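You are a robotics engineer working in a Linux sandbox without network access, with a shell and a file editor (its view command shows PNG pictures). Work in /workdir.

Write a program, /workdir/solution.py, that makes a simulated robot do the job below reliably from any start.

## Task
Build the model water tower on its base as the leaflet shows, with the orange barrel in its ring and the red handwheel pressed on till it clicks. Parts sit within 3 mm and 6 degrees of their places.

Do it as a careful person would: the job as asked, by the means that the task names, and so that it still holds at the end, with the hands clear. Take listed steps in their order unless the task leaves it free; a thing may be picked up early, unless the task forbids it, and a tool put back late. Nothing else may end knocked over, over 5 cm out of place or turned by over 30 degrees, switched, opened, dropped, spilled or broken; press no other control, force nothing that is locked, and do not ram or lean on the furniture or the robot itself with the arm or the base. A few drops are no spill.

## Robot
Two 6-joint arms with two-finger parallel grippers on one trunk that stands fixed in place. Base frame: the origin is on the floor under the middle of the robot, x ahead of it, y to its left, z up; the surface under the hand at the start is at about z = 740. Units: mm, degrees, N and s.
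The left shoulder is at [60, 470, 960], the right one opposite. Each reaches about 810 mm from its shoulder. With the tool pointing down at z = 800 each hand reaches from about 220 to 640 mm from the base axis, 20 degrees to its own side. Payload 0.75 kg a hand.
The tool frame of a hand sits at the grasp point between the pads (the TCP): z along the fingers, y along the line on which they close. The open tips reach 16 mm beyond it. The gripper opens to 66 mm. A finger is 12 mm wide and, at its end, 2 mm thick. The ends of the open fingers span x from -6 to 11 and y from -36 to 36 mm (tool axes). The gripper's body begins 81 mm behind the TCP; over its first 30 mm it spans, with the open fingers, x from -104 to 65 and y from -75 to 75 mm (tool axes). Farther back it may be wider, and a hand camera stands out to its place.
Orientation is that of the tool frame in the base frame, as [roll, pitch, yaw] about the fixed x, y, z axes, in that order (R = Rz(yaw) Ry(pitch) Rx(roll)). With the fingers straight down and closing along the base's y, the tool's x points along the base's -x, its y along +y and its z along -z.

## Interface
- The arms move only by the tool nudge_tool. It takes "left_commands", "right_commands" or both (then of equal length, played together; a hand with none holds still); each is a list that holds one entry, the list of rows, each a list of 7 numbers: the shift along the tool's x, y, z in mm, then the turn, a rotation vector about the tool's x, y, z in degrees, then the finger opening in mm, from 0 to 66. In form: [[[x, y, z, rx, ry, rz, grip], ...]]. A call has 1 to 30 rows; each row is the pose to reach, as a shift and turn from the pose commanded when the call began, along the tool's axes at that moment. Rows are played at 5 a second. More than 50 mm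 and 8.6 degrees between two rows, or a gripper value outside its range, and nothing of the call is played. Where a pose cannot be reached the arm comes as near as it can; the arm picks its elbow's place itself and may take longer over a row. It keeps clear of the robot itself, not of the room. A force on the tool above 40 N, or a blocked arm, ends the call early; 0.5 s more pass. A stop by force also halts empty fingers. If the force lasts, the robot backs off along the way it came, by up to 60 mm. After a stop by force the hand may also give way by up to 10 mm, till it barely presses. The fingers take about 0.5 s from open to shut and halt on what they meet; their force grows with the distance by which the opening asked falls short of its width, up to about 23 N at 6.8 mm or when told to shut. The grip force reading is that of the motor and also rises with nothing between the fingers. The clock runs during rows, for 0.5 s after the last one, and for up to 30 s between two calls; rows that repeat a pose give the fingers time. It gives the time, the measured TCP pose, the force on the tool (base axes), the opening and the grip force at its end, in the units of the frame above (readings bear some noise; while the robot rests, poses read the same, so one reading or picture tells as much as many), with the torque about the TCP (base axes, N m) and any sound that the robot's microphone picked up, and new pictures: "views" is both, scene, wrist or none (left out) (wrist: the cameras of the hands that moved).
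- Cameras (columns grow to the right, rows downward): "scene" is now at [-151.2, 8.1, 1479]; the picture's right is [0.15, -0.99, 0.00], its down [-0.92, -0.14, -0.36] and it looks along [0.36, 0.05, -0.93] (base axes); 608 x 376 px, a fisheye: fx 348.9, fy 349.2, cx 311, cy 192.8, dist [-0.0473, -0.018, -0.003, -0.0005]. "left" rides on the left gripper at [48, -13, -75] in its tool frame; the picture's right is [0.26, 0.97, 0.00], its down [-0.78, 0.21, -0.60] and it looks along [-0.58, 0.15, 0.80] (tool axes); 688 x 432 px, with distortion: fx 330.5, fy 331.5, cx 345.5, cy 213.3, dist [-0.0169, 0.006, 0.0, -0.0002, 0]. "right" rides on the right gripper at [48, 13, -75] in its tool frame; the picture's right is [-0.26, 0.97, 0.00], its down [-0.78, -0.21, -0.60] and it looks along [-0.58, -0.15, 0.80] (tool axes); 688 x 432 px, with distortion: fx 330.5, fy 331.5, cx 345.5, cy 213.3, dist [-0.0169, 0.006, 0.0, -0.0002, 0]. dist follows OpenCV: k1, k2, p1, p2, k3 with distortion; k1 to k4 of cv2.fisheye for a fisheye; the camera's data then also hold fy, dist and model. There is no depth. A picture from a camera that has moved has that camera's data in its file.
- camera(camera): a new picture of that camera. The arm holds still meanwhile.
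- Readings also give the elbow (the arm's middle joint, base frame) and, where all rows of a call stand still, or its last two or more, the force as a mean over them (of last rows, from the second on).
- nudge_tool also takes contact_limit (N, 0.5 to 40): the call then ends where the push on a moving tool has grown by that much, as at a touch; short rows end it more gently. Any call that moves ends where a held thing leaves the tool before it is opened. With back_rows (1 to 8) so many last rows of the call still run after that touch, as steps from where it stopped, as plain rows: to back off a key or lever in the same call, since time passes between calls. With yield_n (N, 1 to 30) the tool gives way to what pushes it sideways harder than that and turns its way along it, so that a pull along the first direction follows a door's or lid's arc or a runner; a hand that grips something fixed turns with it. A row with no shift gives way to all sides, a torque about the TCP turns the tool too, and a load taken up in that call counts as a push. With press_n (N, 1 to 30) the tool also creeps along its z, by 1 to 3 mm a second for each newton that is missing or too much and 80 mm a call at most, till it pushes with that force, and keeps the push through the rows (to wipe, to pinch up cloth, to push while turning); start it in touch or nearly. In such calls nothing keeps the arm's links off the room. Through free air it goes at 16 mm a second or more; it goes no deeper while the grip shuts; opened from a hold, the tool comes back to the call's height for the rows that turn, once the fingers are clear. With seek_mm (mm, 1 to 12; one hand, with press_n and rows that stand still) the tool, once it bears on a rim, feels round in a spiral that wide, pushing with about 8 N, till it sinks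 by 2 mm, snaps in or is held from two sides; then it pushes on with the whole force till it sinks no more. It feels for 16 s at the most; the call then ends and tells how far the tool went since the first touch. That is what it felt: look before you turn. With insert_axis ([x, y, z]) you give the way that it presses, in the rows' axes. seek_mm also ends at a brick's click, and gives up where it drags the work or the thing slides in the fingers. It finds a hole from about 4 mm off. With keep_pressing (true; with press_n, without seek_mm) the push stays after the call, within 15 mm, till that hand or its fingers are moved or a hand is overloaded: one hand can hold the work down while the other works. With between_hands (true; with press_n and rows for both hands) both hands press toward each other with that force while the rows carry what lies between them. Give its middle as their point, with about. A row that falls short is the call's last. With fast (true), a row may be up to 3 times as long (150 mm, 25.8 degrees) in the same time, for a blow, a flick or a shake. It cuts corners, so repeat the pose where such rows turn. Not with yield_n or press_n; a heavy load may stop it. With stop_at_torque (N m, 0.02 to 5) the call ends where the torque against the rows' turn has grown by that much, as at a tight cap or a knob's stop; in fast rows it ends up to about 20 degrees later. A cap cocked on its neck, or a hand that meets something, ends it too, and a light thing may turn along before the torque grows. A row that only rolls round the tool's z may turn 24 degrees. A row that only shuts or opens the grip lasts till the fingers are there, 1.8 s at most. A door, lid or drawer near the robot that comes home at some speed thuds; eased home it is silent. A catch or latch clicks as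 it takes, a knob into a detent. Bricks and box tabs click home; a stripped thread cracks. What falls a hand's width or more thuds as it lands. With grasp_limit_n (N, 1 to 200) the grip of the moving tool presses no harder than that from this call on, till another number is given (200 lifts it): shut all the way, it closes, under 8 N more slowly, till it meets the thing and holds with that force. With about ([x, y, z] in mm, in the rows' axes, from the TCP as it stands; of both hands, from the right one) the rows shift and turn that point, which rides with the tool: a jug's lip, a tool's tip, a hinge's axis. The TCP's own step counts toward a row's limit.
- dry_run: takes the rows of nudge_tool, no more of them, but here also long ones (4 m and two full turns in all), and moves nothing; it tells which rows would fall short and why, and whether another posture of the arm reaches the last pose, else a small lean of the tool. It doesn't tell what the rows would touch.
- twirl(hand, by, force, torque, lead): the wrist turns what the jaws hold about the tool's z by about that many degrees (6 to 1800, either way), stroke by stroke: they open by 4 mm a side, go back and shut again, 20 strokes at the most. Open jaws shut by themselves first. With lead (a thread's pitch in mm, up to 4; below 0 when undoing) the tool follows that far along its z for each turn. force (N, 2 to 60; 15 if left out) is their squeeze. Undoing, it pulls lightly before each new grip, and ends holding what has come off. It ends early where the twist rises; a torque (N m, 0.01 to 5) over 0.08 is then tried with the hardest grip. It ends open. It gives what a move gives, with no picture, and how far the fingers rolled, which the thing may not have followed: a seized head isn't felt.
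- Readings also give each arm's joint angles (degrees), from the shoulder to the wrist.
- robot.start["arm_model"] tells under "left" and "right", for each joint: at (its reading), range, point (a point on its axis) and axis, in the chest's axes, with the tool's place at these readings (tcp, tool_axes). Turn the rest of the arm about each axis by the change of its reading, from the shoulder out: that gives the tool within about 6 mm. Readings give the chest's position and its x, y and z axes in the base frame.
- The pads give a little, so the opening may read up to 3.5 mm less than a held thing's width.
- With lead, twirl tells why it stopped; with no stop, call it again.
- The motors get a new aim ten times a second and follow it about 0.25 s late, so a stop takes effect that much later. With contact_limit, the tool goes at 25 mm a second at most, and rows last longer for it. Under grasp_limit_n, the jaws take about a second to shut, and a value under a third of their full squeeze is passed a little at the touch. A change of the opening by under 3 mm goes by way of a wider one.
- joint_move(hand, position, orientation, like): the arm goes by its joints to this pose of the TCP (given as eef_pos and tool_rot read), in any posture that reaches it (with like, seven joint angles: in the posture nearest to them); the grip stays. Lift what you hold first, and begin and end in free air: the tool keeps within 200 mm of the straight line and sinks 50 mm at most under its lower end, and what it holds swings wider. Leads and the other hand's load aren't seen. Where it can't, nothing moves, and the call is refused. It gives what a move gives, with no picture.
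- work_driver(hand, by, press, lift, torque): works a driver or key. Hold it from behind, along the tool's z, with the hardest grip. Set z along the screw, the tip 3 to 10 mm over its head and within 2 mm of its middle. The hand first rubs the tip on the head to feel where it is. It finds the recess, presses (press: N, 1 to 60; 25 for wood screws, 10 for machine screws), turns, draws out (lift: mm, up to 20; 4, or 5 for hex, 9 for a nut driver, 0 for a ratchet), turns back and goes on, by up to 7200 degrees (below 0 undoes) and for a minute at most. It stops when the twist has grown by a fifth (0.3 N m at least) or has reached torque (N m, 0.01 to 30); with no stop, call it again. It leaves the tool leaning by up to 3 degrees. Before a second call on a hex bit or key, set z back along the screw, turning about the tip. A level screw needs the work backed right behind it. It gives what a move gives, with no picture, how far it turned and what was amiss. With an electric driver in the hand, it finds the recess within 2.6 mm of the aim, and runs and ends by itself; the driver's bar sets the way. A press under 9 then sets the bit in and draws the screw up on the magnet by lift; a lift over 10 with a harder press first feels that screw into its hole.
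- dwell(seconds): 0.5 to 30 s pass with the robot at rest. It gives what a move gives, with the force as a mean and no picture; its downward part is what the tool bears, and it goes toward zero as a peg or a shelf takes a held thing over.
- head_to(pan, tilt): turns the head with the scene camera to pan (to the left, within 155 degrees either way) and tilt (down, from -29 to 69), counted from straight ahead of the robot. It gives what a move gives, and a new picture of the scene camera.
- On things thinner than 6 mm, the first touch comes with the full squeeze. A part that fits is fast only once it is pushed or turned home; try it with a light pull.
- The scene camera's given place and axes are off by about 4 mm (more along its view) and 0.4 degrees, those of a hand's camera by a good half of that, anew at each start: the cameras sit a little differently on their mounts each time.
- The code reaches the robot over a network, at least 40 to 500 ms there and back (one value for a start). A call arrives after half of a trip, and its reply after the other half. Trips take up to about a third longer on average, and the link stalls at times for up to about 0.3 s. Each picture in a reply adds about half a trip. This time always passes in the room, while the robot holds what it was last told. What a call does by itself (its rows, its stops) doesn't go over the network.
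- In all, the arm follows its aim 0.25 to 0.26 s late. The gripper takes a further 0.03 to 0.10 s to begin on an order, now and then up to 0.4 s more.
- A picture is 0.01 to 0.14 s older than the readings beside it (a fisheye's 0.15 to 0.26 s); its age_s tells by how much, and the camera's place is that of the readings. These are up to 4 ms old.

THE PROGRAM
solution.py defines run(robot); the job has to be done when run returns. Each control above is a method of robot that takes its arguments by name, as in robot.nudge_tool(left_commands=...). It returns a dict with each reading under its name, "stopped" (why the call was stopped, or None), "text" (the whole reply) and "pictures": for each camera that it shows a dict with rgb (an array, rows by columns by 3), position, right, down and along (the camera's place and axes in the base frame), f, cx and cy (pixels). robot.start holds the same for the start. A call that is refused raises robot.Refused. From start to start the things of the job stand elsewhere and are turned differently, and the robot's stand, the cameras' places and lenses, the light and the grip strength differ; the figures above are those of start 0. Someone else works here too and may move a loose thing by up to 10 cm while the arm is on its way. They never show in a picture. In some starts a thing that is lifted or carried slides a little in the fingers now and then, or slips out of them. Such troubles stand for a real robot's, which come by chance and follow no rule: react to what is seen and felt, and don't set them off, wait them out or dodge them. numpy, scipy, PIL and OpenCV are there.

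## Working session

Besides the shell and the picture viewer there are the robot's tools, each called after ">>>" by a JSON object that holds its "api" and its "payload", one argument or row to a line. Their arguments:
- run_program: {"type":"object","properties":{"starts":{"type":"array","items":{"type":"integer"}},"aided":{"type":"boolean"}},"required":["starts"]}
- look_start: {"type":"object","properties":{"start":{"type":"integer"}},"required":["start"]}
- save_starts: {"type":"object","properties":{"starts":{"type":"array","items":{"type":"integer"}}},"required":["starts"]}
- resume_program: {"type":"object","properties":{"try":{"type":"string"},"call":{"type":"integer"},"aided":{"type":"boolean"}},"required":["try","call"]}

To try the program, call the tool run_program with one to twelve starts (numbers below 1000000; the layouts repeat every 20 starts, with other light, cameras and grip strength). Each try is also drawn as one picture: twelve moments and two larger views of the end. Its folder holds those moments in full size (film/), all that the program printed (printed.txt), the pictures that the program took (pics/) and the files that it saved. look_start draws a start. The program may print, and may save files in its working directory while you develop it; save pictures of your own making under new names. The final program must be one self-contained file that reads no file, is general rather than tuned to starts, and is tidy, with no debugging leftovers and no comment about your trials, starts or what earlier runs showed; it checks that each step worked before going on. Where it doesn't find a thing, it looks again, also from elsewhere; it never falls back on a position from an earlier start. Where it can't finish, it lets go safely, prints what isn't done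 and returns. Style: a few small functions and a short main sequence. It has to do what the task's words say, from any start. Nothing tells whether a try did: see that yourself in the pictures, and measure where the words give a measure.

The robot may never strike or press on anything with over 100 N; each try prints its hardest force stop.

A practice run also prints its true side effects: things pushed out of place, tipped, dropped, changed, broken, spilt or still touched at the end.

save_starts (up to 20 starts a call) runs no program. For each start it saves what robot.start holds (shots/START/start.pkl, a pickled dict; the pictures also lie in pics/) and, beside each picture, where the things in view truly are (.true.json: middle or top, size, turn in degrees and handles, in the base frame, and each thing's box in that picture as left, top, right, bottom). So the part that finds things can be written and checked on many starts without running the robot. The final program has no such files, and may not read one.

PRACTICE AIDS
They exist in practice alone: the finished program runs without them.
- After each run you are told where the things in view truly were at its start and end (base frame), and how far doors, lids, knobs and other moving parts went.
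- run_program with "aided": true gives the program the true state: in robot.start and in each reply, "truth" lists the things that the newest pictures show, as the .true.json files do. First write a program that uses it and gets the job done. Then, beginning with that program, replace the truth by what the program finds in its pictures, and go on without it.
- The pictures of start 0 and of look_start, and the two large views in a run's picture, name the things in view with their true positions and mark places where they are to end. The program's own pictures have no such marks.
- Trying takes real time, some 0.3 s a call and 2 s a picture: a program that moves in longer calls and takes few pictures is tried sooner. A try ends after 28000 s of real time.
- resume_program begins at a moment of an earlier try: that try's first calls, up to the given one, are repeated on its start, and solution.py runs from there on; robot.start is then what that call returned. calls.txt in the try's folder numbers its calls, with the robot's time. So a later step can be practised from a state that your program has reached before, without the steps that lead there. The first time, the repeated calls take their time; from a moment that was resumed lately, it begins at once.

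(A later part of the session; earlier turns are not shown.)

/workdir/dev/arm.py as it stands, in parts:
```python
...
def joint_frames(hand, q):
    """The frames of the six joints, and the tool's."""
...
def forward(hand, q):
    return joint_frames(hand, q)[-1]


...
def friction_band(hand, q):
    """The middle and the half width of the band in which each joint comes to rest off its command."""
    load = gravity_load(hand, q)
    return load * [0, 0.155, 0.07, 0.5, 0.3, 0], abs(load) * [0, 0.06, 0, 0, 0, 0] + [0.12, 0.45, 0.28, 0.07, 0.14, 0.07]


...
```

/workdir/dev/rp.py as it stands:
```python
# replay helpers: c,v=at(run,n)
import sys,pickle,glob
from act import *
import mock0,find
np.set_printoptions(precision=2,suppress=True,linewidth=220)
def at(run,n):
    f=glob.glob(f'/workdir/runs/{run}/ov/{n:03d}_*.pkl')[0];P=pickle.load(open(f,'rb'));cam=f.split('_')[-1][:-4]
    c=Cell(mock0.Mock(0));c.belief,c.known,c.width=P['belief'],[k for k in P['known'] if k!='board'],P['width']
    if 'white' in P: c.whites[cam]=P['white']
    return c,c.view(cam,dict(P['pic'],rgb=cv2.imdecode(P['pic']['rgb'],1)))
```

```bash
cd /workdir/dev; cat geom.py vis.py
```

```text
import re
from collections import namedtuple
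from contextlib import suppress
from copy import copy
from functools import lru_cache
from itertools import product, repeat

import cv2
import numpy as np
from numpy.linalg import inv, norm
from scipy.spatial import ConvexHull
from scipy.spatial.transform import Rotation


# ---------------------------------------------------------------- poses (4 x 4; mm, degrees)

def pose(shift=(0, 0, 0), spin=(0, 0, 0)):
    T = np.eye(4)
    if np.any(spin):
        T[:3, :3] = cv2.Rodrigues(np.radians(np.array(spin, float)))[0]
    T[:3, 3] = shift
    return T


def moved(step):
    return pose(step[:3], step[3:])


def twist(T):
    return np.concatenate([T[..., :3, 3], Rotation.from_matrix(T[..., :3, :3]).as_rotvec(degrees=True)], -1)


def turn(axis, angle):
    """Turns about x, y or z (axis 0, 1, 2); the angle may be an array."""
    c, s = np.cos(np.radians(angle)), np.sin(np.radians(angle))
    i, j = (axis + 1) % 3, (axis + 2) % 3
    T = np.zeros(np.shape(angle) + (4, 4))
    T[..., 3, 3] = T[..., axis, axis] = 1
    T[..., i, i] = T[..., j, j] = c
    T[..., j, i], T[..., i, j] = s, -s
    return T


def shifted(T, shift):
    T = np.array(T)
    T[..., :3, 3] += shift
    return T


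def raised(T, height):
    return shifted(T, [0, 0, height])


def every(*groups):
    """All products of one pose from each group."""
    T = np.eye(4)[None]
    for group in groups:
        T = (T[:, None] @ np.reshape(group, (1, -1, 4, 4))).reshape(-1, 4, 4)
    return T


def spins(count):
    return turn(2, np.arange(count) * 360 / count)


def apply(T, points):
    return np.asarray(points, float) @ np.swapaxes(T[..., :3, :3], -1, -2) + T[..., None, :3, 3]


def unit(v):
    return v / (norm(v, axis=-1, keepdims=True) + 1e-12)


def heading(T):
    return np.degrees(np.arctan2(T[..., 1, 0] - T[..., 0, 1], T[..., 0, 0] + T[..., 1, 1]))


def tilt(T):
    return np.degrees(np.arccos(np.clip(T[..., 2, 2], -1, 1)))


def thinned(items, limit):
    return items[np.linspace(0, len(items) - 1, min(len(items), limit)).round().astype(int)]


# ---------------------------------------------------------------- solids

RIDGE, GROOVE, SMOOTH, MOUTH = range(4)


class Hull:
    def __init__(self, points):
        hull = ConvexHull(points)
        self.corners = hull.points[hull.vertices]
        self.planes = np.unique(hull.equations.round(3), axis=0)
        self.middle = (self.corners.min(0) + self.corners.max(0)) / 2
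        self.radius = norm(self.corners - self.middle, axis=1).max()
        self.facets, self.facing = hull.points[hull.simplices], hull.equations[:, :3]

    def patches(self):
        """Points spread over the surface, and its normals there."""
        a, b, c = np.moveaxis(self.facets, 1, 0)
        areas = np.cumsum(norm(np.cross(b - a, c - a), axis=1) / 2)
        count = int(1.5 * np.sqrt(areas[-1]))
        index = np.searchsorted(areas, (np.arange(count) + 0.5) / count * areas[-1])
        shares = np.random.default_rng(0).dirichlet([1.5] * 3, count)
        return np.einsum('nk,nkj->nj', shares, self.facets[index]), self.facing[index]

    def gap(self, points):
        """Roughly how far the points lie outside."""
        return (points @ self.planes[:, :3].T + self.planes[:, 3]).max(-1)

    def hides(self, eye, points, margin):
        ray = points - eye
        along = unit(ray) @ (self.middle - eye)
        near = norm(self.middle - eye) ** 2 - along ** 2 < (self.radius + margin) ** 2
        if near.any():
            rate = ray[near] @ self.planes[:, :3].T
            with np.errstate(divide='ignore', invalid='ignore'):
                cut = (margin - self.planes[:, 3] - self.planes[:, :3] @ eye) / rate
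            enter = np.where(rate < 0, cut, 0).max(1, initial=0)
            leave = np.where(rate >= 0, cut, 1).min(1, initial=1)
            near[near] = enter < leave
        return near


class Solid:
    """A body through a stack of rings of corners. Its edges count with the given weight in a picture."""

    def __init__(self, paint, rings, at=(0, 0, 0), spin=(0, 0, 0), weight=1.0):
        self.paint, self.weight = paint, weight
        count = rings.shape[1]
        following = np.roll(rings, -1, 1)
        faces = unit(np.cross((following - rings)[:-1], np.diff(rings, axis=0)))
        faces = np.concatenate([np.tile([0, 0, -1], (1, count, 1)), faces, np.tile([0, 0, 1], (1, count, 1))])
        out, up = faces[:, 0] @ unit(np.cross(following[0, 0] - rings[0, 0], [0, 0, 1])), faces[:, 0, 2]
        edges = []
        for i, ring in enumerate(rings):
            inner = min(out[i], out[i + 1]) < -0.1
            convex = out[i] * up[i + 1] > up[i] * out[i + 1]
            if convex or not inner:
                faint = 0.3 < abs(up[i + 1]) < 0.95 if inner else faces[i, 0] @ faces[i + 1, 0] > 0.9
                kind = SMOOTH if faint else MOUTH if inner else RIDGE if convex else GROOVE
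                edges.append((ring, following[i], faces[i], faces[i + 1], np.full(count, kind)))
            if out[i] > 0.1:
                edges.append((rings[i - 1], ring, np.roll(faces[i], 1, 0), faces[i],
                              np.full(count, RIDGE if count == 4 else SMOOTH)))
        self.start, self.end, one, other, self.kind = map(np.concatenate, zip(*edges))
        self.normals, self.corners = np.stack([one, other], 1), rings.reshape(-1, 3)
        self.move(pose(at, spin))

    def move(self, T):
        self.start, self.end, self.corners = (apply(T, points) for points in (self.start, self.end, self.corners))
        self.normals, self.hull = self.normals @ T[:3, :3].T, Hull(self.corners)
        return self


def lathed(paint, profile, *place, sides=24, **options):
    """A round solid from a profile of (radius, z) points, up the outside and down into any hole."""
    circle = spins(sides)[:, :2, 0] * (1 + 2.4 / sides ** 2)
    return Solid(paint, np.array([np.c_[r * circle, np.full(sides, z)] for r, z in profile]), *place, **options)


def squared(paint, profile, *place, longer=(0, 0), **options):
    """Like lathed, but square, or longer by so much on each side."""
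    square = np.array([[1, 1], [-1, 1], [-1, -1], [1, -1]])
    return Solid(paint, np.array([np.c_[square * np.add(r, longer), np.full(4, z)] for r, z in profile]),
                 *place, **options)


def tapered(paint, *sections, **options):
    """A solid through rectangles (z, x from, x to, y from, y to)."""
    return Solid(paint, np.array([[(x1, y1, z), (x0, y1, z), (x0, y0, z), (x1, y0, z)]
                                  for z, x0, x1, y0, y1 in sections], float), **options)


def brick(paint, x, y, z, **options):
    return tapered(paint, *[(level, *sorted(x), *sorted(y)) for level in sorted(z)], **options)


class Shape:
    """A rigid thing: its solids, points along their edges, and patches of their paint."""

    def __init__(self, solids, spacing=2.0):
        self.solids = solids
        self.hulls = [s.hull for s in solids]
        self.corners = np.vstack([h.corners for h in self.hulls])
        start, end, normals, kind = (np.concatenate([getattr(s, key) for s in solids])
                                     for key in ('start', 'end', 'normals', 'kind'))
        owner = np.concatenate([np.full(len(s.kind), i) for i, s in enumerate(solids)])
        length, weight = norm(end - start, axis=1), np.array([s.weight for s in solids])[owner]
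        count = np.ceil(length / spacing).astype(int) * (weight > 0)
        edge = np.repeat(np.arange(len(count)), count)
        share = np.concatenate([(np.arange(n) + 0.5) / max(n, 1) for n in count])[:, None]
        self.points = start[edge] * (1 - share) + end[edge] * share
        self.along, self.normals, self.kind, self.owner = unit(end - start)[edge], normals[edge], kind[edge], owner[edge]
        self.weight = weight[edge] * np.minimum(1, 1.3 * length[edge] / count[edge] / spacing)
        patches = [hull.patches() for hull in self.hulls]
        points, normals = map(np.concatenate, zip(*patches))
        paints = np.concatenate([[s.paint] * len(p) for s, (p, _) in zip(solids, patches)])
        bare = np.all([hull.gap(points + normals) > 0 for hull in self.hulls], 0)
        self.patches, self.facing, self.paints = points[bare], normals[bare], paints[bare]
        self.radius = np.ptp(self.corners, axis=0).max() / 2
from geom import *


# ---------------------------------------------------------------- pictures

BORDER = 72
# The logarithms of red / green, blue / green and brightness, against the table's:
# a paint's pale end, its deep end, and its scatter in hue and in brightness.
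PAINTS = {'table': ((0, 0, 0.1), (0.02, -0.04, -0.25), 0.035, 0.15),
          'wood': ((0.11, -0.16, 0.15), (0.2, -0.45, -0.3), 0.04, 0.2),
          'paper': ((0.02, 0, 0.35), (0.06, -0.1, 0.1), 0.05, 0.15),
          'ground': ((0.1, -0.27, -0.25), (0.2, -0.65, -0.65), 0.07, 0.2),
          'stone': ((0.04, -0.06, -0.1), (0.2, -0.55, -1.3), 0.05, 0.3),
          'steel': ((0.02, 0.04, -0.25), (0.1, -0.12, -1.3), 0.06, 0.25),
          'deck': ((0.17, -0.25, -0.6), (0.29, -0.6, -0.95), 0.06, 0.3),
          'cream': ((0.08, -0.14, 0), (0.25, -0.5, -0.7), 0.06, 0.25),
          'green': ((-0.1, -0.4, -0.75), (-0.5, -1.1, -1.4), 0.16, 0.3),
          'blue': ((-0.05, 0.03, -0.6), (-0.7, 0.5, -1.2), 0.12, 0.35),
          'yellow': ((0.17, -0.55, -0.2), (0.33, -2.3, -0.6), 0.12, 0.3),
          'rust': ((0.35, -0.35, -0.7), (0.75, -1.6, -1.3), 0.14, 0.3),
          'orange': ((0.5, -0.7, -0.35), (0.8, -2.0, -0.7), 0.16, 0.3),
          'brick': ((0.85, -0.45, -0.7), (1.3, -0.9, -0.8), 0.2, 0.3),
          'red': ((0.6, -0.1, -0.45), (1.8, -0.5, -1.1), 0.18, 0.4),
          'dark': ((0.2, -0.3, -0.9), (0.3, -0.4, -2.5), 0.3, 0.4)}
RIVALS = {'green': {'cream'}, 'cream': {'green'}, 'red': {'orange'}, 'orange': {'brick'}}


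class View:
    """One picture with its lens and its colour gradients."""

    def __init__(self, picture, eye=None):
        self.rgb, self.eye = picture['rgb'], eye
        self.focal = np.array([picture['f'], picture['fy']])
        self.centre = np.array([picture['cx'], picture['cy']])
        self.dist, self.fisheye = picture['dist'], picture['model'] == 'fisheye'
        self.size = np.array(self.rgb.shape[1::-1])
        self.smooth = cv2.GaussianBlur(self.rgb.astype(np.float32), (0, 0), 0.7)
        tones = cv2.transform(self.smooth, np.float32([[0.33, 0.34, 0.33], [0.7, -0.7, 0], [0.35, 0.35, -0.7]]))
        tones[..., 1:] = cv2.GaussianBlur(tones[..., 1:], (0, 0), 0.7)
        level = cv2.GaussianBlur(tones[..., 0], (0, 0), 7)[..., None] + 15
        self.slopes = [cv2.Sobel(tones, cv2.CV_32F, dx, 1 - dx, scale=1 / 8) / level for dx in (1, 0)]
        self.floor = max(0.018, 2.2 * np.median(norm(self.slopes[0][::4, ::4], axis=2)))
        logs = np.log(self.smooth + 4)
        self.colours = np.dstack([logs[..., 0] - logs[..., 1], logs[..., 2] - logs[..., 1], np.log(tones[..., 0] + 4)])
        self.white, self.maps = np.float32([0.03, -0.07, 5.0]), {}

    def project(self, points):
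        x, y, z = np.moveaxis(points, -1, 0)
        z = np.maximum(z, 1.0)
        x, y, k = x / z, y / z, self.dist
        rr = x * x + y * y
        if self.fisheye:
            r = np.sqrt(rr) + 1e-9
            a = np.arctan(r)
            gain = a * (1 + k[0] * a ** 2 + k[1] * a ** 4 + k[2] * a ** 6 + k[3] * a ** 8) / r
            flat = x * gain, y * gain
        else:
            rr = np.minimum(rr, 3)
            gain = 1 + k[0] * rr + k[1] * rr ** 2 + k[4] * rr ** 3
            flat = (x * gain + 2 * k[2] * x * y + k[3] * (rr + 2 * x * x),
                    y * gain + 2 * k[3] * x * y + k[2] * (rr + 2 * y * y))
        return np.stack(flat, -1) * self.focal + self.centre

    def inside(self, pixels, border=4):
        return ((pixels > border) & (pixels < self.size - 1 - border)).all(-1)

    def balance(self, points):
        """Takes the commonest greyish colour at these points (camera frame) for the table's."""
        pixels = self.project(points)
        x, y = pixels[self.inside(pixels)].astype(int).T
        colours = self.colours[y, x][self.colours[y, x, 2] > 4.1]
        for width in (0.15, 0.1, 0.06):
            alike = norm((colours - self.white)[:, :2], axis=1) < width
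            if alike.sum() > 60:
                self.white = np.median(colours[alike], 0)

    def likeness(self, paint):
        pale, deep, hue, brightness = PAINTS[paint]
        scale = np.float32([hue, hue, brightness])
        away, span = (self.colours - self.white - np.float32(pale)) / scale, np.float32(np.subtract(deep, pale)) / scale
        away -= np.clip(away @ span / (span @ span), 0, 1)[..., None] * span
        return np.exp(-0.5 * np.einsum('...i,...i', away, away))

    def shows(self, paint):
        """How surely each pixel shows a paint rather than table, wood or a rival paint, 0 to 1."""
        if paint not in self.maps:
            rivals = sum(map(self.likeness, {paint, 'table', 'wood', *RIVALS.get(paint, ())}))
            sure = cv2.morphologyEx(self.likeness(paint) / (rivals + 0.1), cv2.MORPH_CLOSE, np.ones((5, 5)))
            self.maps[paint] = np.pad(sure, BORDER)
        return self.maps[paint]

    def strength(self, slope_x, slope_y, nx, ny):
        """How clear an edge with the normal (nx, ny) is, 0 to 1, with its raw and its signed contrast."""
        across = slope_x * nx + slope_y * ny
        power = (across ** 2).sum(-1)
        stray = ((slope_y * nx - slope_x * ny) ** 2).sum(-1)
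        return power / (power + 4 * stray + self.floor ** 2), np.sqrt(power), across[..., 0]

    def edges(self, direction):
        """Edge strength for one of eight directions, on the ridges of the contrast only."""
        if direction not in self.maps:
            nx, ny = np.float32(turn(2, 22.5 * direction)[:2, 0])
            clear, contrast, _ = self.strength(*self.slopes, nx, ny)
            ahead, behind = (cv2.warpAffine(contrast, np.float32([[1, 0, s * nx], [0, 1, s * ny]]), tuple(self.size))
                             for s in (1, -1))
            ridge = clear * ((contrast >= ahead) & (contrast >= behind))
            self.maps[direction] = np.pad(cv2.GaussianBlur(ridge, (0, 0), 1.5), BORDER)
        return self.maps[direction]

    def swept(self, maps, pixels, reach):
        """The mean of the maps, each at its pixel, for shifts by every second pixel within the reach."""
        dx, dy = reach
        at = np.clip(pixels.round().astype(int) + BORDER, reach, self.size - 1 + 2 * BORDER - reach)
        total = np.zeros((dy + 1, dx + 1), np.float32)
        for image, (x, y) in zip(maps, at):
            total += image[y - dy:y + dy + 1:2, x - dx:x + dx + 1:2]
        return total / max(len(at), 1)

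    def edge_score(self, pixels, normal, reach):
        directions = np.round(np.arctan2(normal[:, 1], normal[:, 0]) / np.pi * 8).astype(int) % 8
        return self.swept(map(self.edges, directions), pixels, reach)

    def painted(self, shape, index, T, reach=(0, 0)):
        """How well patches of a shape at T show their paints."""
        return self.swept(map(self.shows, shape.paints[index]), self.project(apply(T, shape.patches[index])), reach)

    def paint_score(self, shape, index, T, reach=(0, 0)):
        """The same, where the shape's main paint must show and must end at its outline."""
        corners = self.project(apply(T, shape.corners))
        rays = spins(16)[:, :2, 0]
        rim = corners[(corners @ rays.T).argmax(0)]
        halo = rim + rays * (3 + 0.08 * np.ptp(rim, axis=0).min())
        main = shape.solids[0].paint
        return (np.sqrt(self.painted(shape, index, T, reach) * self.painted(shape, index[shape.paints[index] == main], T, reach))
                * (1 - self.swept(repeat(self.shows(main)), halo, reach)))


def lookup(image, pixels):
    return cv2.remap(image, pixels.astype(np.float32), None, cv2.INTER_LINEAR, borderMode=cv2.BORDER_REPLICATE)


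def unscreened(points, screens):
    """Which points (camera frame) have none of the screens before them."""
    seen = np.ones(len(points), bool)
    for hulls, place, margin in screens:
        back = inv(place)
        local = apply(back, points)
        for hull in hulls:
            seen[seen] = ~hull.hides(back[:3, 3], local[seen], margin)
    return seen


def facing_edges(shape, T):
    """Indices of the edge points of a shape at T (camera frame) that face the camera."""
    faces = (np.einsum('nkj,nj->nk', shape.normals, inv(T)[:3, 3] - shape.points) > 0).sum(1)
    return np.flatnonzero(np.select([shape.kind == SMOOTH, shape.kind == GROOVE], [faces == 1, faces == 2], faces > 0))


def visible(view, shape, T, screens, limit=450):
    """Those of them that the view should show."""
    eye, index = inv(T)[:3, 3], facing_edges(shape, T)
    index = thinned(index[view.inside(view.project(apply(T, shape.points[index])))], 3 * limit)
    for i, hull in enumerate(shape.hulls):
        index = index[(shape.owner[index] == i) | ~hull.hides(eye, shape.points[index], -0.25)]
    return thinned(index[unscreened(apply(T, shape.points[index]), screens)], limit)


def visible_patches(view, shape, T, screens):
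    points = apply(T, shape.patches + 0.3 * shape.facing)
    facing = (shape.facing @ T[:3, :3].T * unit(points)).sum(1) < -0.25
    index = np.flatnonzero(facing & view.inside(view.project(points)))
    return index[unscreened(points[index], [(shape.hulls, T, 0), *screens])]


def outline(view, shape, index, T):
    """Pixels and normals of edge points, their motion with the pose, and which side should be brighter."""
    local = shape.points[index]
    points = apply(T, local)
    pixels = view.project(points)
    motion = np.stack([view.project(points + 0.1 * axis) - pixels for axis in T[:3, :3].T], -1) * 10
    normal = unit(np.einsum('nij,nj->ni', motion, shape.along[index]))[:, ::-1] * [1, -1]
    shift = np.einsum('ni,nij->nj', normal, motion)
    faces = shape.normals[index]
    facing = np.einsum('nkj,nj->nk', faces, unit(inv(T)[:3, 3] - local))
    swap = faces[:, 0, 2] > faces[:, 1, 2]
    upper, lower = np.where(swap[:, None, None], faces, faces[:, ::-1]).transpose(1, 0, 2)
    onto_upper = upper * (upper * lower).sum(1, keepdims=True) - lower
    known = (upper[:, 2] - lower[:, 2] > 0.25) & ((facing.min(1) > 0.1) & (shape.kind[index] == RIDGE)
                                                  | (shape.kind[index] == MOUTH))
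    brighter = np.sign((shift * onto_upper).sum(1)) * known
    return pixels, normal, np.c_[shift, np.radians(np.cross(local, shift))], brighter


def edge_peaks(view, pixels, normal, brighter, reach):
    """Offsets along the normals of the picture's edges, and how clear each is."""
    offsets = np.arange(-reach - 1, reach + 2.0)
    at = pixels[:, None] + offsets[:, None] * normal[:, None]
    clear, contrast, signed = view.strength(*(lookup(s, at) for s in view.slopes),
                                            normal[:, 0, None, None], normal[:, 1, None, None])
    before, here, after = contrast[:, :-2], contrast[:, 1:-1], contrast[:, 2:]
    peak = (here > before) & (here >= after)
    fine = np.where(peak, (after - before) / (4 * here - 2 * before - 2 * after + 1e-9), 0)
    clear = np.where(signed * brighter[:, None] < 0, 0.15 * clear, clear)
    return offsets[1:-1] + fine, clear[:, 1:-1] * peak


def refine(view, shape, index, prior, stiffness, T, widths=(2.5, 1.6, 1.1, 0.8)):
    """Pulls the edges of a shape onto the picture's. Gives the pose, its information and the match."""
    weight = shape.weight[index]
    worth = min(1.0, 40 / weight.sum()) / 0.4 ** 2
    for width in widths:
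        pixels, normal, jacobian, brighter = outline(view, shape, index, T)
        offsets, clear = edge_peaks(view, pixels, normal, brighter, int(2.5 * width + 1))
        away, step = twist(inv(prior) @ T), np.zeros(6)
        for _ in range(3):
            pull = clear * np.exp(-0.5 * ((offsets - (jacobian @ step)[:, None]) / width) ** 2)
            match = pull.max(1)
            pull = pull ** 2 * (weight / ((pull ** 2).sum(1) + 0.08))[:, None] * worth / max(1, width) ** 2
            information = jacobian.T @ (jacobian * pull.sum(1)[:, None])
            step = np.linalg.solve(information + stiffness, jacobian.T @ (pull * offsets).sum(1) - stiffness @ away)
        T = T @ moved(step)
    return T, information, match @ weight / weight.sum()


def guesses(view, shape, index, T, spread):
    """Poses within the spread round T that put the outline on many edges, each with its score."""
    index = thinned(index, 160)
    local, root = shape.points[index], np.linalg.cholesky(spread)
    pixels = view.project(apply(T, local))
    motion = np.stack([view.project(apply(T @ moved(0.05 * step), local)) - pixels for step in root.T], -1) * 20
    shift = motion.mean(0)
    cloud = shift @ shift.T + 1e-3 * np.eye(2)
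    reach = 2 * np.minimum(1.6 * np.sqrt(np.diag(cloud)), 35).round().astype(int)
    grid = np.stack(np.meshgrid(*(np.arange(-r, r + 1, 2) for r in reach)), -1)
    unlikely = np.einsum('...i,ij,...j', grid, inv(cloud), grid)
    others = np.linalg.svd(shift)[2][2:].T
    _, sizes, modes = np.linalg.svd((motion @ others).reshape(-1, 4) / np.sqrt(len(index)), full_matrices=False)
    warps = np.array(list(product(*(np.arange(-n, n + 1) * 3 / size for size in sizes for n in [min(int(0.8 * size + 0.3), 4)]))))
    warps = warps[np.argsort(norm(warps, axis=1))[:60]]
    if len(warps) == 1 and reach.max() < 3:
        return []
    found = []
    for warp in warps:
        step = others @ modes.T @ warp
        pixels, normal, _, _ = outline(view, shape, index, T @ moved(root @ step))
        score = view.edge_score(pixels, normal, reach) * np.exp(-0.015 * (unlikely + warp @ warp)).astype(np.float32)
        tops = score == cv2.dilate(score, np.ones((3, 3)))
        found += [(value, T @ moved(root @ (step + shift.T @ inv(cloud) @ at)))
                  for value, at in sorted(zip(score[tops], grid[tops]), key=lambda top: -top[0])[:3]]
    return found


def fit(view, shape, prior, spread, screens=(), starts=(np.eye(4),), count=5):
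    """The best pose of a shape near a prior one (camera frame): pose, information, match, points used."""
    stiffness, trials, found = inv(spread), [], []
    for start in starts:
        index = visible(view, shape, prior @ start, screens)
        if len(index) >= 20:
            trials += [(score, T, index) for score, T in [(1, prior @ start)] + guesses(view, shape, index, prior @ start, spread)]
    for _, T, index in sorted(trials, key=lambda trial: -trial[0])[:count + len(starts)]:
        T, _, match = refine(view, shape, index, prior, stiffness, T, (2.5, 1.6, 1.1))
        away = twist(inv(prior) @ T)
        found.append((match - 0.003 * away @ stiffness @ away, T))
    if found:
        T = max(found, key=lambda f: f[0])[1]
        index = visible(view, shape, T, screens)
        if len(index) >= 20:
            return *refine(view, shape, index, prior, stiffness, T, (2.0, 1.3, 0.9, 0.8)), len(index)
    return prior, np.zeros((6, 6)), 0.0, 0
```

View /workdir/runs/021_start48/film.png

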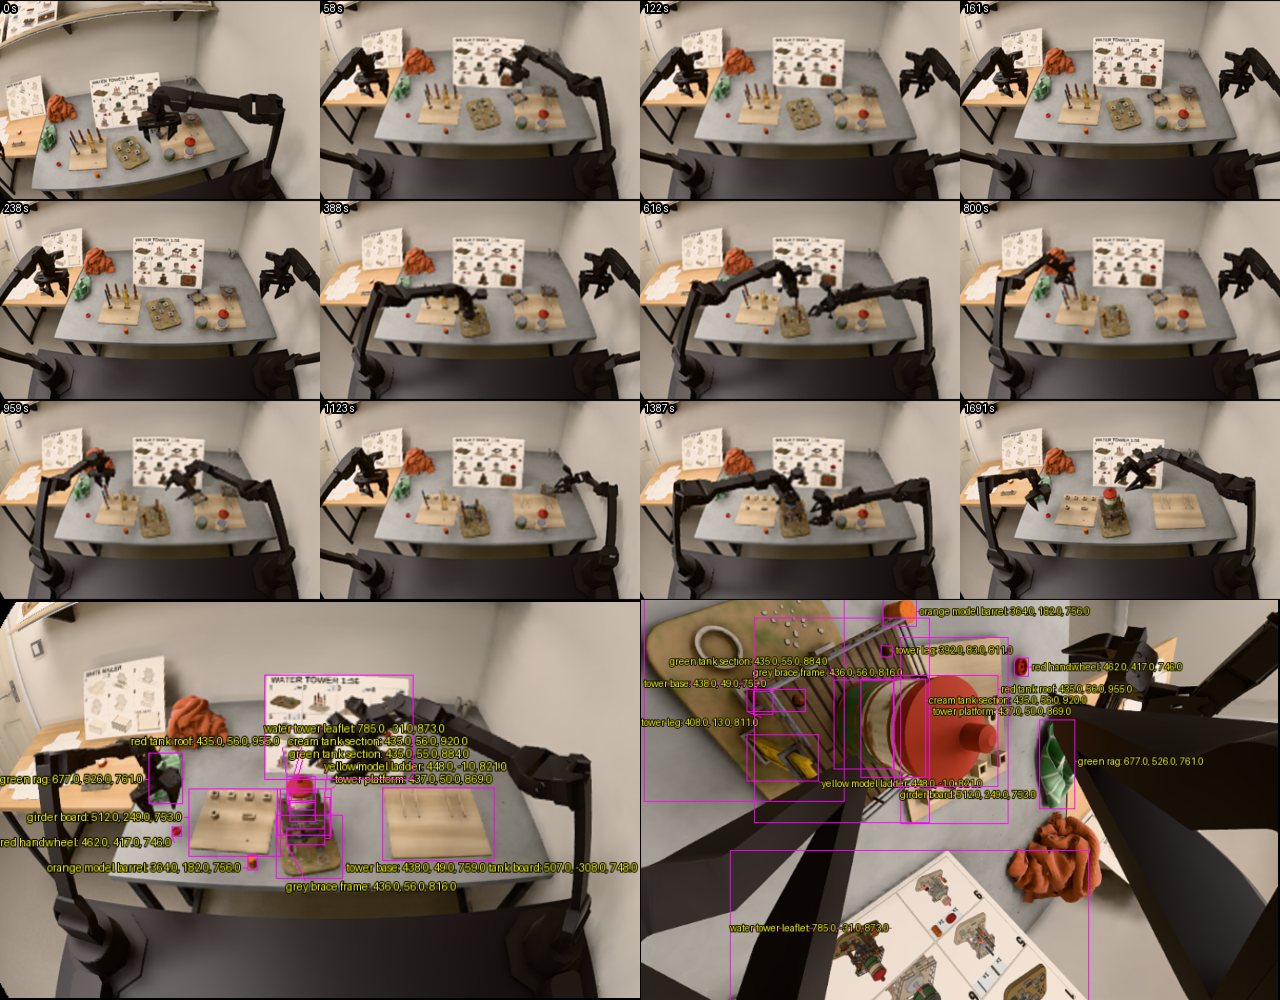

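```bash
cd /workdir/runs; grep -n -A22 "pick right base\|pick left base" 020_start1/log.txt | grep -v "see \|travel" | cut -c1-170 | head -40; grep -h "put_down .* base" -A14 020_start1/log.txt | cut -c1-190 | head -24
```

```text
139: 257.6 #94    pick left base [ 21 0] 30
142- 292.9 #97     grip left 37 -> 37.0
143- 294.2 #98     slide left by [  6.7  -4.7 -17.5] miss [-1.6 -0.2  0.4] [-0.1  0.  -0.1] F[-3.3  4.2  0.6] w37.0
145- 295.9 #100     slide left by [  8.   -5.6 -15.2] miss [1.3 1.3 1.8] [-0.  -0.3  0.2] F[-4.6  5.   0.7] w37.0
147- 297.5 #102     slide left by [  4.4  -6.6 -14.4] miss [1.  0.8 1.6] [-0.1  0.   0.4] F[-4.7  4.3  1.8] w37.0
148- 298.4 #103     slide left by [-1.  -0.8 -1.6] miss [ 0.1 -1.   1.1] [-0.2 -0.1 -0.4] F[-1.6  3.   1.8] w37.0
149- 299.9 #104     grip left 0 -> 20.5
150- 301.8 #105     slide left by [ 0.  0. 30.] miss [ -6.7   6.3 -30.2] [1.9 2.3 0.5] F[  5.3  -4.4 -11.2] w20.3
152- 301.8 #106    put_down left base
153- 301.8 #106     carry left base
157- 306.4 #109     slide left by [ 4.  -7.8 21.6] miss [-2.4  1.8 -1.7] [ 0.4  0.  -0.2] F[-3.8  7.  -5.1] w19.8
158- 307.3 #110     slide left by [ 2.4 -1.8  1.7] miss [-1.7  0.4 -2.8] [0.6 0.4 0.4] F[-3.3  3.8 -5.3] w19.8
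159- 308.2 #111     slide left by [ 1.7 -0.4  2.8] miss [-1.4  0.8 -5. ] [0.3 0.3 0.1] F[ 3.9 -5.6 -8.4] w19.8
160- 309.2 #112     slide left by [ 1.4 -0.8  5. ] miss [-1.7  2.5 -6.2] [0.5 0.4 0.1] F[ 2.8 -6.7 -9.6] w19.8
161- 309.2 #112     sink left base 3
 301.8 #106    put_down left base
 301.8 #106     carry left base
 301.8 #106      travel left
 304.2 #108     see 108_left base False m0.23 n450 d[ 0.1 -0.5  0.3 -1.5 -1.5 -1.4] sd[0.9 0.8 0.7 1.4 1.4 0.8] 
 304.2 #108     see 108_left base True m0.75 n450 d[ 1.3 -1.4 -0.2 -2.4 -2.5 -7.1] sd[3.8 3.7 3.1 5.9 6.2 3.7] 
 306.4 #109     slide left by [ 4.  -7.8 21.6] miss [-2.4  1.8 -1.7] [ 0.4  0.  -0.2] F[-3.8  7.  -5.1] w19.8
 307.3 #110     slide left by [ 2.4 -1.8  1.7] miss [-1.7  0.4 -2.8] [0.6 0.4 0.4] F[-3.3  3.8 -5.3] w19.8
 308.2 #111     slide left by [ 1.7 -0.4  2.8] miss [-1.4  0.8 -5. ] [0.3 0.3 0.1] F[ 3.9 -5.6 -8.4] w19.8
 309.2 #112     slide left by [ 1.4 -0.8  5. ] miss [-1.7  2.5 -6.2] [0.5 0.4 0.1] F[ 2.8 -6.7 -9.6] w19.8
 309.2 #112     sink left base 3
 311.1 #113      slide left by [  1.7  -2.5 -16. ] miss [ 0.5  1.4 -1.4] [ 0.1 -0.   0.2] F[-1.   0.9 -3.9] w19.8
 312.2 #114     slide left by [-0.5 -1.4 -2.4] miss [1.2 0.7 1.7] [ 0.  -0.   0.2] F[-4.8  6.3 -1.5] w19.8
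 312.2 #114     let_go left
 312.2 #114      relax left
 314.6 #116      grip left 30 -> 29.8
```

```bash
cd /workdir/dev; cat > w5.py <<'E'
import pickle,glob,sys
from rp import *
def load(run):
    J=[];f=open(f'/workdir/runs/{run}/joints.pkl','rb')
    while True:
        try: J.append(pickle.load(f))
        except EOFError: return J
if __name__=='__main__':
  for run in sys.argv[1:]:
    for j in load(run):
        if 'base' in j['held']:
            q,c,h=j['q'],j['cs'][-1],j['hand'];m,w=friction_band(h,q);F=joint_frames(h,q);tip=F[6][:3,3];C=forward(h,c+m)
            arm=np.array([np.cross(F[k][:3,ax],tip-F[k][:3,3])[2]*-1e-3 for k,(ax,_) in enumerate(LINKS)])
            print(run[4:],j['n'],j['stack'][-3][:7],len(j['cs']),'tip',tip.round(0),'cmd-tip',(C[:3,3]-tip).round(0),'off',(q-c-m).round(1),'arm2 %.2f'%arm[1],'F',j['W'][:3])
E
python w5.py 020_start1 021_start42 021_start50 021_start48 | cut -c1-200
```

```text
start1 105 slide 6 tip [522.  40. 773.] cmd-tip [  9. -10.  43.] off [ 0.1  3.6  0.5 -0.   0.1 -0.5] arm2 0.63 F [  5.3  -4.4 -11.2]
start1 107 travel 6 tip [404.  42. 778.] cmd-tip [ 3. -9. 35.] off [ 0.4  3.8 -0.4 -0.9  0.   0.8] arm2 0.54 F [  6.7  -9.3 -11.2]
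start1 109 slide 4 tip [406.  36. 798.] cmd-tip [ 1. -3. -2.] off [ 0.1 -0.7  0.9 -0.1 -0.2  0.2] arm2 0.55 F [-3.8  7.  -5.1]
start1 110 slide 1 tip [406.  35. 798.] cmd-tip [ 3. -0. -2.] off [-0.3 -0.3  0.1 -0.3  0.7 -0. ] arm2 0.55 F [-3.3  3.8 -5.3]
start1 111 slide 1 tip [407.  35. 795.] cmd-tip [ 5. -3. 18.] off [-0.3  2.  -0.3 -0.4  0.6 -0.1] arm2 0.55 F [ 3.9 -5.6 -8.4]
start1 112 slide 1 tip [406.  37. 794.] cmd-tip [ 5. -4. 21.] off [-0.2  2.1  0.1 -0.3 -0.  -0.2] arm2 0.55 F [ 2.8 -6.7 -9.6]
start1 113 slide 6 tip [408.  36. 777.] cmd-tip [ 1. -1. -3.] off [-0.1 -0.6  0.6  0.   0.2 -0.3] arm2 0.55 F [-1.   0.9 -3.9]
start1 114 slide 2 tip [409.  35. 776.] cmd-tip [ 1. -1. -4.] off [-0.  -0.7  0.4 -0.3  0.5  0.1] arm2 0.55 F [-4.8  6.3 -1.5]
start42 86 slide 13 tip [ 498. -108.  781.] cmd-tip [16. 13. 67.] off [ 0.1  6.2  0.8 -0.1  0.1 -0.2] arm2 0.57 F [ 3.6  2.3 -5.9]
start42 88 travel 4 tip [ 495. -107.  779.] cmd-tip [15. 12. 67.] off [ 0.1  6.5  0.2  0.   0.4 -0.2] arm2 0.57 F [ 0.6  1.4 -4.7]
start42 107 slide 13 tip [ 478. -117.  774.] cmd-tip [15. 13. 71.] off [-0.   6.8  1.2 -0.1 -1.4 -1.2] arm2 0.55 F [-1.1 -0.1 -2.2]
start42 109 travel 4 tip [ 475. -121.  776.] cmd-tip [18. 14. 69.] off [ 0.2  6.8  0.6 -0.8  0.3 -0.3] arm2 0.54 F [-2.  -1.5 -4.6]
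start42 129 slide 13 tip [ 471. -129.  816.] cmd-tip [ 8.  7. 32.] off [-0.   2.8  0.9  0.1 -0.3 -0.1] arm2 0.53 F [  0.4  -0.1 -10.8]
start42 131 travel 7 tip [483. -65. 825.] cmd-tip [ 2.  4. -0.] off [-0.2 -0.6  1.1 -0.1 -0.1 -0.1] arm2 0.59 F [-6.  -6.2 -6.4]
start42 133 slide 5 tip [484. -62. 794.] cmd-tip [-0.  1. -5.] off [-0.2 -0.5  0.   0.3  0.6 -0.6] arm2 0.59 F [-1.1 -0.1 -5.1]
start42 134 slide 1 tip [486. -63. 793.] cmd-tip [ 3.  6. 20.] off [-0.2  1.8  0.3  0.1  0.1 -0.1] arm2 0.59 F [ 5.6  5.2 -8.9]
start42 135 slide 1 tip [484. -64. 793.] cmd-tip [ 5.  9. 25.] off [-0.2  1.9  1.  -0.4 -0.1  0.2] arm2 0.59 F [-0.8  0.1 -8.8]
start42 136 slide 2 tip [485. -62. 794.] cmd-tip [ 6.  8. 25.] off [-0.1  1.9  0.9 -0.3  0.1  0.2] arm2 0.59 F [ 1.2  2.  -8.7]
start42 137 slide 6 tip [484. -62. 775.] cmd-tip [ 2.  3. -3.] off [ 0.  -0.6  0.4 -0.3  0.8  0.3] arm2 0.59 F [-5.6 -4.7 -3.3]
start42 138 slide 3 tip [486. -59. 775.] cmd-tip [-0.  1. -7.] off [ 0.  -0.8  0.3 -0.4  0.5  0.4] arm2 0.59 F [-3.3 -4.1  0.3]
start50 85 slide 12 tip [ 454. -101.  783.] cmd-tip [13. 14. 63.] off [-0.1  5.8  1.4 -0.1 -0.8 -0.1] arm2 0.54 F [ 3.   3.3 -6.5]
start50 87 travel 4 tip [ 454. -102.  783.] cmd-tip [14. 14. 63.] off [-0.   6.1  1.   0.1 -0.4 -0.1] arm2 0.54 F [ 2.6  1.6 -6.6]
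start50 107 slide 13 tip [ 438. -106.  820.] cmd-tip [ 7.  7. 27.] off [ 0.1  2.4  1.  -0.2 -0.2  0.1] arm2 0.52 F [  0.1  -0.8 -11.2]
start50 109 travel 5 tip [434. -51. 827.] cmd-tip [ 1.  2. -1.] off [-0.1 -0.5  0.6  0.2 -0.1 -0.3] arm2 0.56 F [-6.6 -8.  -6.8]
start50 111 slide 5 tip [435. -49. 797.] cmd-tip [-1. -1. -5.] off [-0.1 -0.3 -0.5  0.2  0.5 -0.4] arm2 0.56 F [ 2.6  1.6 -6.3]
start50 112 slide 1 tip [436. -50. 796.] cmd-tip [ 4.  3. 19.] off [ 0.1  2.2 -0.7  0.2  0.6 -0.2] arm2 0.56 F [ 1.4  2.3 -8.8]
start50 113 slide 1 tip [435. -49. 796.] cmd-tip [ 2.  4. 20.] off [-0.1  2.3 -0.4  0.   0.3  0.3] arm2 0.56 F [ 3.8  5.4 -9.3]
start50 114 slide 1 tip [434. -50. 796.] cmd-tip [ 6.  5. 23.] off [0.1 2.3 0.1 0.  0.2 0.4] arm2 0.56 F [-0.9 -0.6 -9.5]
start50 115 slide 6 tip [434. -50. 777.] cmd-tip [ 1. -1. -5.] off [ 0.1 -0.6  0.1  0.3  0.3 -0. ] arm2 0.56 F [ 0.3  0.4 -5.1]
start50 116 slide 3 tip [435. -50. 776.] cmd-tip [ 1. -1. -9.] off [ 0.1 -0.9  0.1  0.3  0.6 -0. ] arm2 0.56 F [-3.6 -3.5 -0.1]
start48 89 slide 13 tip [472.  18. 782.] cmd-tip [ 12. -14.  70.] off [ 0.1  6.1  0.8 -0.1 -0.   0.3] arm2 0.61 F [ 3.6 -2.  -4.9]
start48 91 travel 4 tip [471.  19. 782.] cmd-tip [ 14. -13.  70.] off [-0.   6.1  0.6 -0.2  0.4  0.2] arm2 0.61 F [-1.5  0.5 -5.4]
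start48 111 slide 13 tip [458.  32. 781.] cmd-tip [ 13. -14.  67.] off [-0.1  6.   0.6 -0.4  0.2 -0.1] arm2 0.59 F [-0.3 -0.1 -5.8]
start48 113 travel 4 tip [458.  30. 781.] cmd-tip [ 12. -14.  67.] off [ 0.2  6.   0.6 -0.6  0.   0.1] arm2 0.59 F [ 0.9  0.1 -6.2]
start48 134 slide 13 tip [451.  42. 786.] cmd-tip [ 11. -13.  66.] off [ 0.1  6.   0.8  0.4 -0.5  0.3] arm2 0.58 F [ 3.6 -1.7 -3.8]
start48 136 travel 4 tip [451.  43. 785.] cmd-tip [ 11. -11.  65.] off [-0.1  6.3  0.2  0.6 -0.2  0.3] arm2 0.58 F [ 2.4 -1.4 -3.1]
start48 158 slide 13 tip [438.  57. 784.] cmd-tip [ 14. -13.  68.] off [ 0.   6.5  0.7 -0.  -0.3  0.7] arm2 0.56 F [ 3.3 -2.4 -3.5]
start48 160 travel 4 tip [437.  58. 784.] cmd-tip [ 15. -12.  68.] off [-0.3  6.5  0.6  0.2 -0.3  0.3] arm2 0.56 F [ 1.9 -1.6 -4.4]
```

```bash
cd /workdir/dev; mkdir -p old4; cp geom.py arm.py belief.py kit.py vis.py cell.py find.py plan.py act.py old4/; cat sub.py; sed -n 1,400p ../runs/021_start45/log.txt | grep -n "base" | cut -c1-170 | head -60
```

```text
def sub(f,*pairs):
    f='/workdir/dev/'+f;s=open(f).read()
    for a,b in pairs:
        assert a in s,(f,a)
        s=s.replace(a,b)
    open(f,'w').write(s)
7:  10.3 #5  sight 005_scene base 0.25[0.38, 0.66, 1.0]@[541, -45, 739] 0.25[0.38, 0.66, 1.0]@[541, -45, 739] 0.18[0.31, 0.59, 1.0]@[541, -45, 740] 1.8s
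8:  10.3 #5  find base
9:  10.3 #5   confirm base
12:  21.3 #7    sight 007_right base 0.39[0.65, 0.61, 1.0]@[550, -32, 746] 0.39[0.65, 0.61, 1.0]@[550, -32, 746] 0.39[0.65, 0.61, 1.0]@[551, -32, 746] 1.5s
14:  29.0 #9    sight 009_right base 0.36[0.64, 0.57, 1.0]@[541, -56, 740] 0.36[0.64, 0.57, 1.0]@[541, -55, 739] 0.36[0.64, 0.57, 1.0]@[541, -56, 740] 1.3s
15:  29.0 #9    see 009_right base True m0.64 n450 d[ 1.3  4.5 -0.3  0.4  0.3 -0.2] sd[2.1 3.  1.  0.5 0.4 0.2] 
20:  39.6 #12  see 012_left base True m0.75 n450 d[  0.9 -12.4  -5.   -1.7   0.   -2.1] sd[14.7 13.4 13.9  2.5  2.7  2.7] 
22:  46.3 #14  see 014_left base True m0.75 n450 d[-0.7  2.6  1.2  0.3  0.2 -0.2] sd[1.3 1.3 1.  0.3 0.3 0.3] 
24:  53.6 #16  see 016_left base True m0.76 n450 d[-0.4  0.6  0.3  0.1  0.3 -0.2] sd[1.5 1.3 1.8 0.2 0.4 0.3] 
27:  62.9 #19  see 019_right base True m0.64 n450 d[-0.7 -0.7  0.5 -0.2  0.3 -0.1] sd[0.6 0.7 0.5 0.2 0.2 0.1] 
29:  69.2 #21  see 021_right base True m0.65 n450 d[-0.   0.1  0.3  0.  -0.  -0.1] sd[0.5 0.5 0.5 0.2 0.2 0.1] 
31:  76.3 #23  see 023_right base False m0.08 n450 d[-0.5 -0.   1.  -0.1  0.3 -0.3] sd[1.5 1.7 1.8 0.3 0.4 0.5] 
125: 267.1 #77  position_base
126: 267.1 #77   transfer base 0.0
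127: 267.1 #77    plan base right lean 30 w21 from [542.2 -56.8 741.5] 169 tilt 0 to seat [520.2 -20.8 741.5] -106 0.1s
128: 267.1 #77    pick right base [ 21 0] 60
130: 283.7 #79     see 079_right base False m0.09 n450 d[ 0.8  1.1 -0.1  0.  -0.  -3.4] sd[1.6 1.6 0.7 0.2 0.2 1.3] 
131: 283.7 #79     !! Lost the base is not where it should be
132: 283.7 #79   find base
133: 283.7 #79    confirm base
135: 287.6 #81     sight 081_right base 0.39[0.67, 0.58, 1.0]@[591, -73, 742] 0.39[0.67, 0.58, 1.0]@[591, -73, 742] 0.39[0.67, 0.58, 1.0]@[591, -73, 742] 1.3s
138: 298.3 #84     sight 084_left base 0.47[0.74, 0.63, 1.0]@[588, -74, 739] 0.47[0.74, 0.63, 1.0]@[588, -74, 739] 0.46[0.73, 0.63, 1.0]@[588, -74, 739] 1.4s
139: 298.3 #84     see 084_left base True m0.73 n450 d[ 3.2  1.3 -2.7 -0.2 -0.4 -0.6] sd[0.9 1.  1.  0.3 0.3 0.2] 
142: 298.3 #84   transfer base 0.5
143: 298.3 #84    plan base right lean 40 w21 from [589.9 -73.7 740.4] 166 tilt 0 to seat [520.2 -20.8 741.5] -106 0.0s
144: 298.3 #84    pick right base [ 21 0] 60
147: 310.8 #87     see 087_right base True m0.70 n450 d[-0.4  1.9  0.2  0.2  0.  -0.4] sd[1.6 1.6 0.7 0.2 0.2 1.3] 
150: 314.8 #90     see 090_right base True m0.72 n450 d[-0.4  0.1  0.4  0.1  0.   0.1] sd[0.3 0.3 0.3 0.2 0.2 0.1] 
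152: 316.8 #92     see 092_right base True m0.71 n450 d[ 0.1 -0.2  0.  -0.   0.1  0.1] sd[0.3 0.3 0.3 0.1 0.1 0.1] 
155: 320.4 #94     lift right base 60
158: 325.3 #96    put_down right base
159: 325.3 #96     carry right base
168: 333.2 #101   find base
169: 333.2 #101    confirm base
172: 338.0 #104     sight 104_right base 0.35[0.65, 0.54, 1.0]@[579, -83, 741] 0.35[0.65, 0.54, 1.0]@[579, -83, 741] 0.34[0.62, 0.56, 1.0]@[579, -84, 742] 1.5s
175: 349.2 #107     sight 107_left base 0.44[0.74, 0.6, 1.0]@[581, -85, 742] 0.44[0.74, 0.6, 1.0]@[581, -85, 742] 0.44[0.74, 0.6, 1.0]@[581, -85, 742] 1.4s
176: 349.2 #107     see 107_left base True m0.74 n450 d[-1.8  0.6  1.3  0.2  0.3  0. ] sd[0.7 0.7 0.7 0.2 0.2 0.2] 
179: 349.2 #107   transfer base 1.0
180: 349.2 #107    plan base right lean 40 w21 from [579.9 -84.1 741.4] 165 tilt 0 to seat [520.2 -20.8 741.5] -106 0.1s
181: 349.2 #107    pick right base [ 21 0] 60
184: 361.9 #110     see 110_right base True m0.69 n450 d[-0.   0.5 -0.8 -0.   0.  -0.1] sd[1.6 1.6 0.6 0.2 0.2 1.3] 
187: 365.9 #113     see 113_right base True m0.71 n450 d[ 0.2  0.1 -0.1  0.  -0.   0.1] sd[0.3 0.3 0.3 0.2 0.2 0.1] 
189: 367.9 #115     see 115_right base True m0.71 n450 d[-0.5 -0.2  0.  -0.   0.1 -0. ] sd[0.2 0.2 0.3 0.1 0.1 0.1] 
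192: 371.5 #117     lift right base 60
195: 376.0 #119    put_down right base
196: 376.0 #119     carry right base
205: 383.9 #124   find base
206: 383.9 #124    confirm base
209: 388.7 #127     sight 127_right base 0.39[0.66, 0.59, 1.0]@[569, -93, 741] 0.39[0.66, 0.59, 1.0]@[569, -93, 741] 0.36[0.61, 0.59, 1.0]@[569, -94, 741] 1.4s
212: 399.8 #130     sight 130_left base 0.46[0.74, 0.62, 1.0]@[569, -94, 742] 0.46[0.74, 0.62, 1.0]@[569, -94, 742] 0.46[0.74, 0.62, 1.0]@[569, -94, 742] 1.6s
213: 399.8 #130     see 130_left base True m0.74 n450 d[-0.3  0.9  1.   0.2  0.2 -0.1] sd[0.7 0.7 0.7 0.3 0.2 0.2] 
216: 399.8 #130   transfer base 1.5
217: 399.8 #130    plan base right lean 50 w21 from [569.4 -93.8 740.9] 167 tilt 0 to seat [520.2 -20.8 741.5] -106 0.1s
218: 399.8 #130    pick right base [ 21 0] 60
221: 410.7 #133     see 133_right base True m0.63 n450 d[ 0.5  0.5  0.4 -0.3  0.   0. ] sd[1.7 1.6 0.7 0.2 0.2 1.3] 
224: 414.6 #136     see 136_right base True m0.65 n450 d[ 0.1 -0.2 -0.6 -0.   0.   0. ] sd[0.3 0.3 0.3 0.1 0.1 0.1] 
226: 416.6 #138     see 138_right base True m0.57 n450 d[-0.2  0.1 -0.1 -0.   0.   0.1] sd[0.3 0.3 0.2 0.1 0.1 0.1] 
229: 420.3 #140     lift right base 60
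232: 424.7 #142    put_down right base
233: 424.7 #142     carry right base
```

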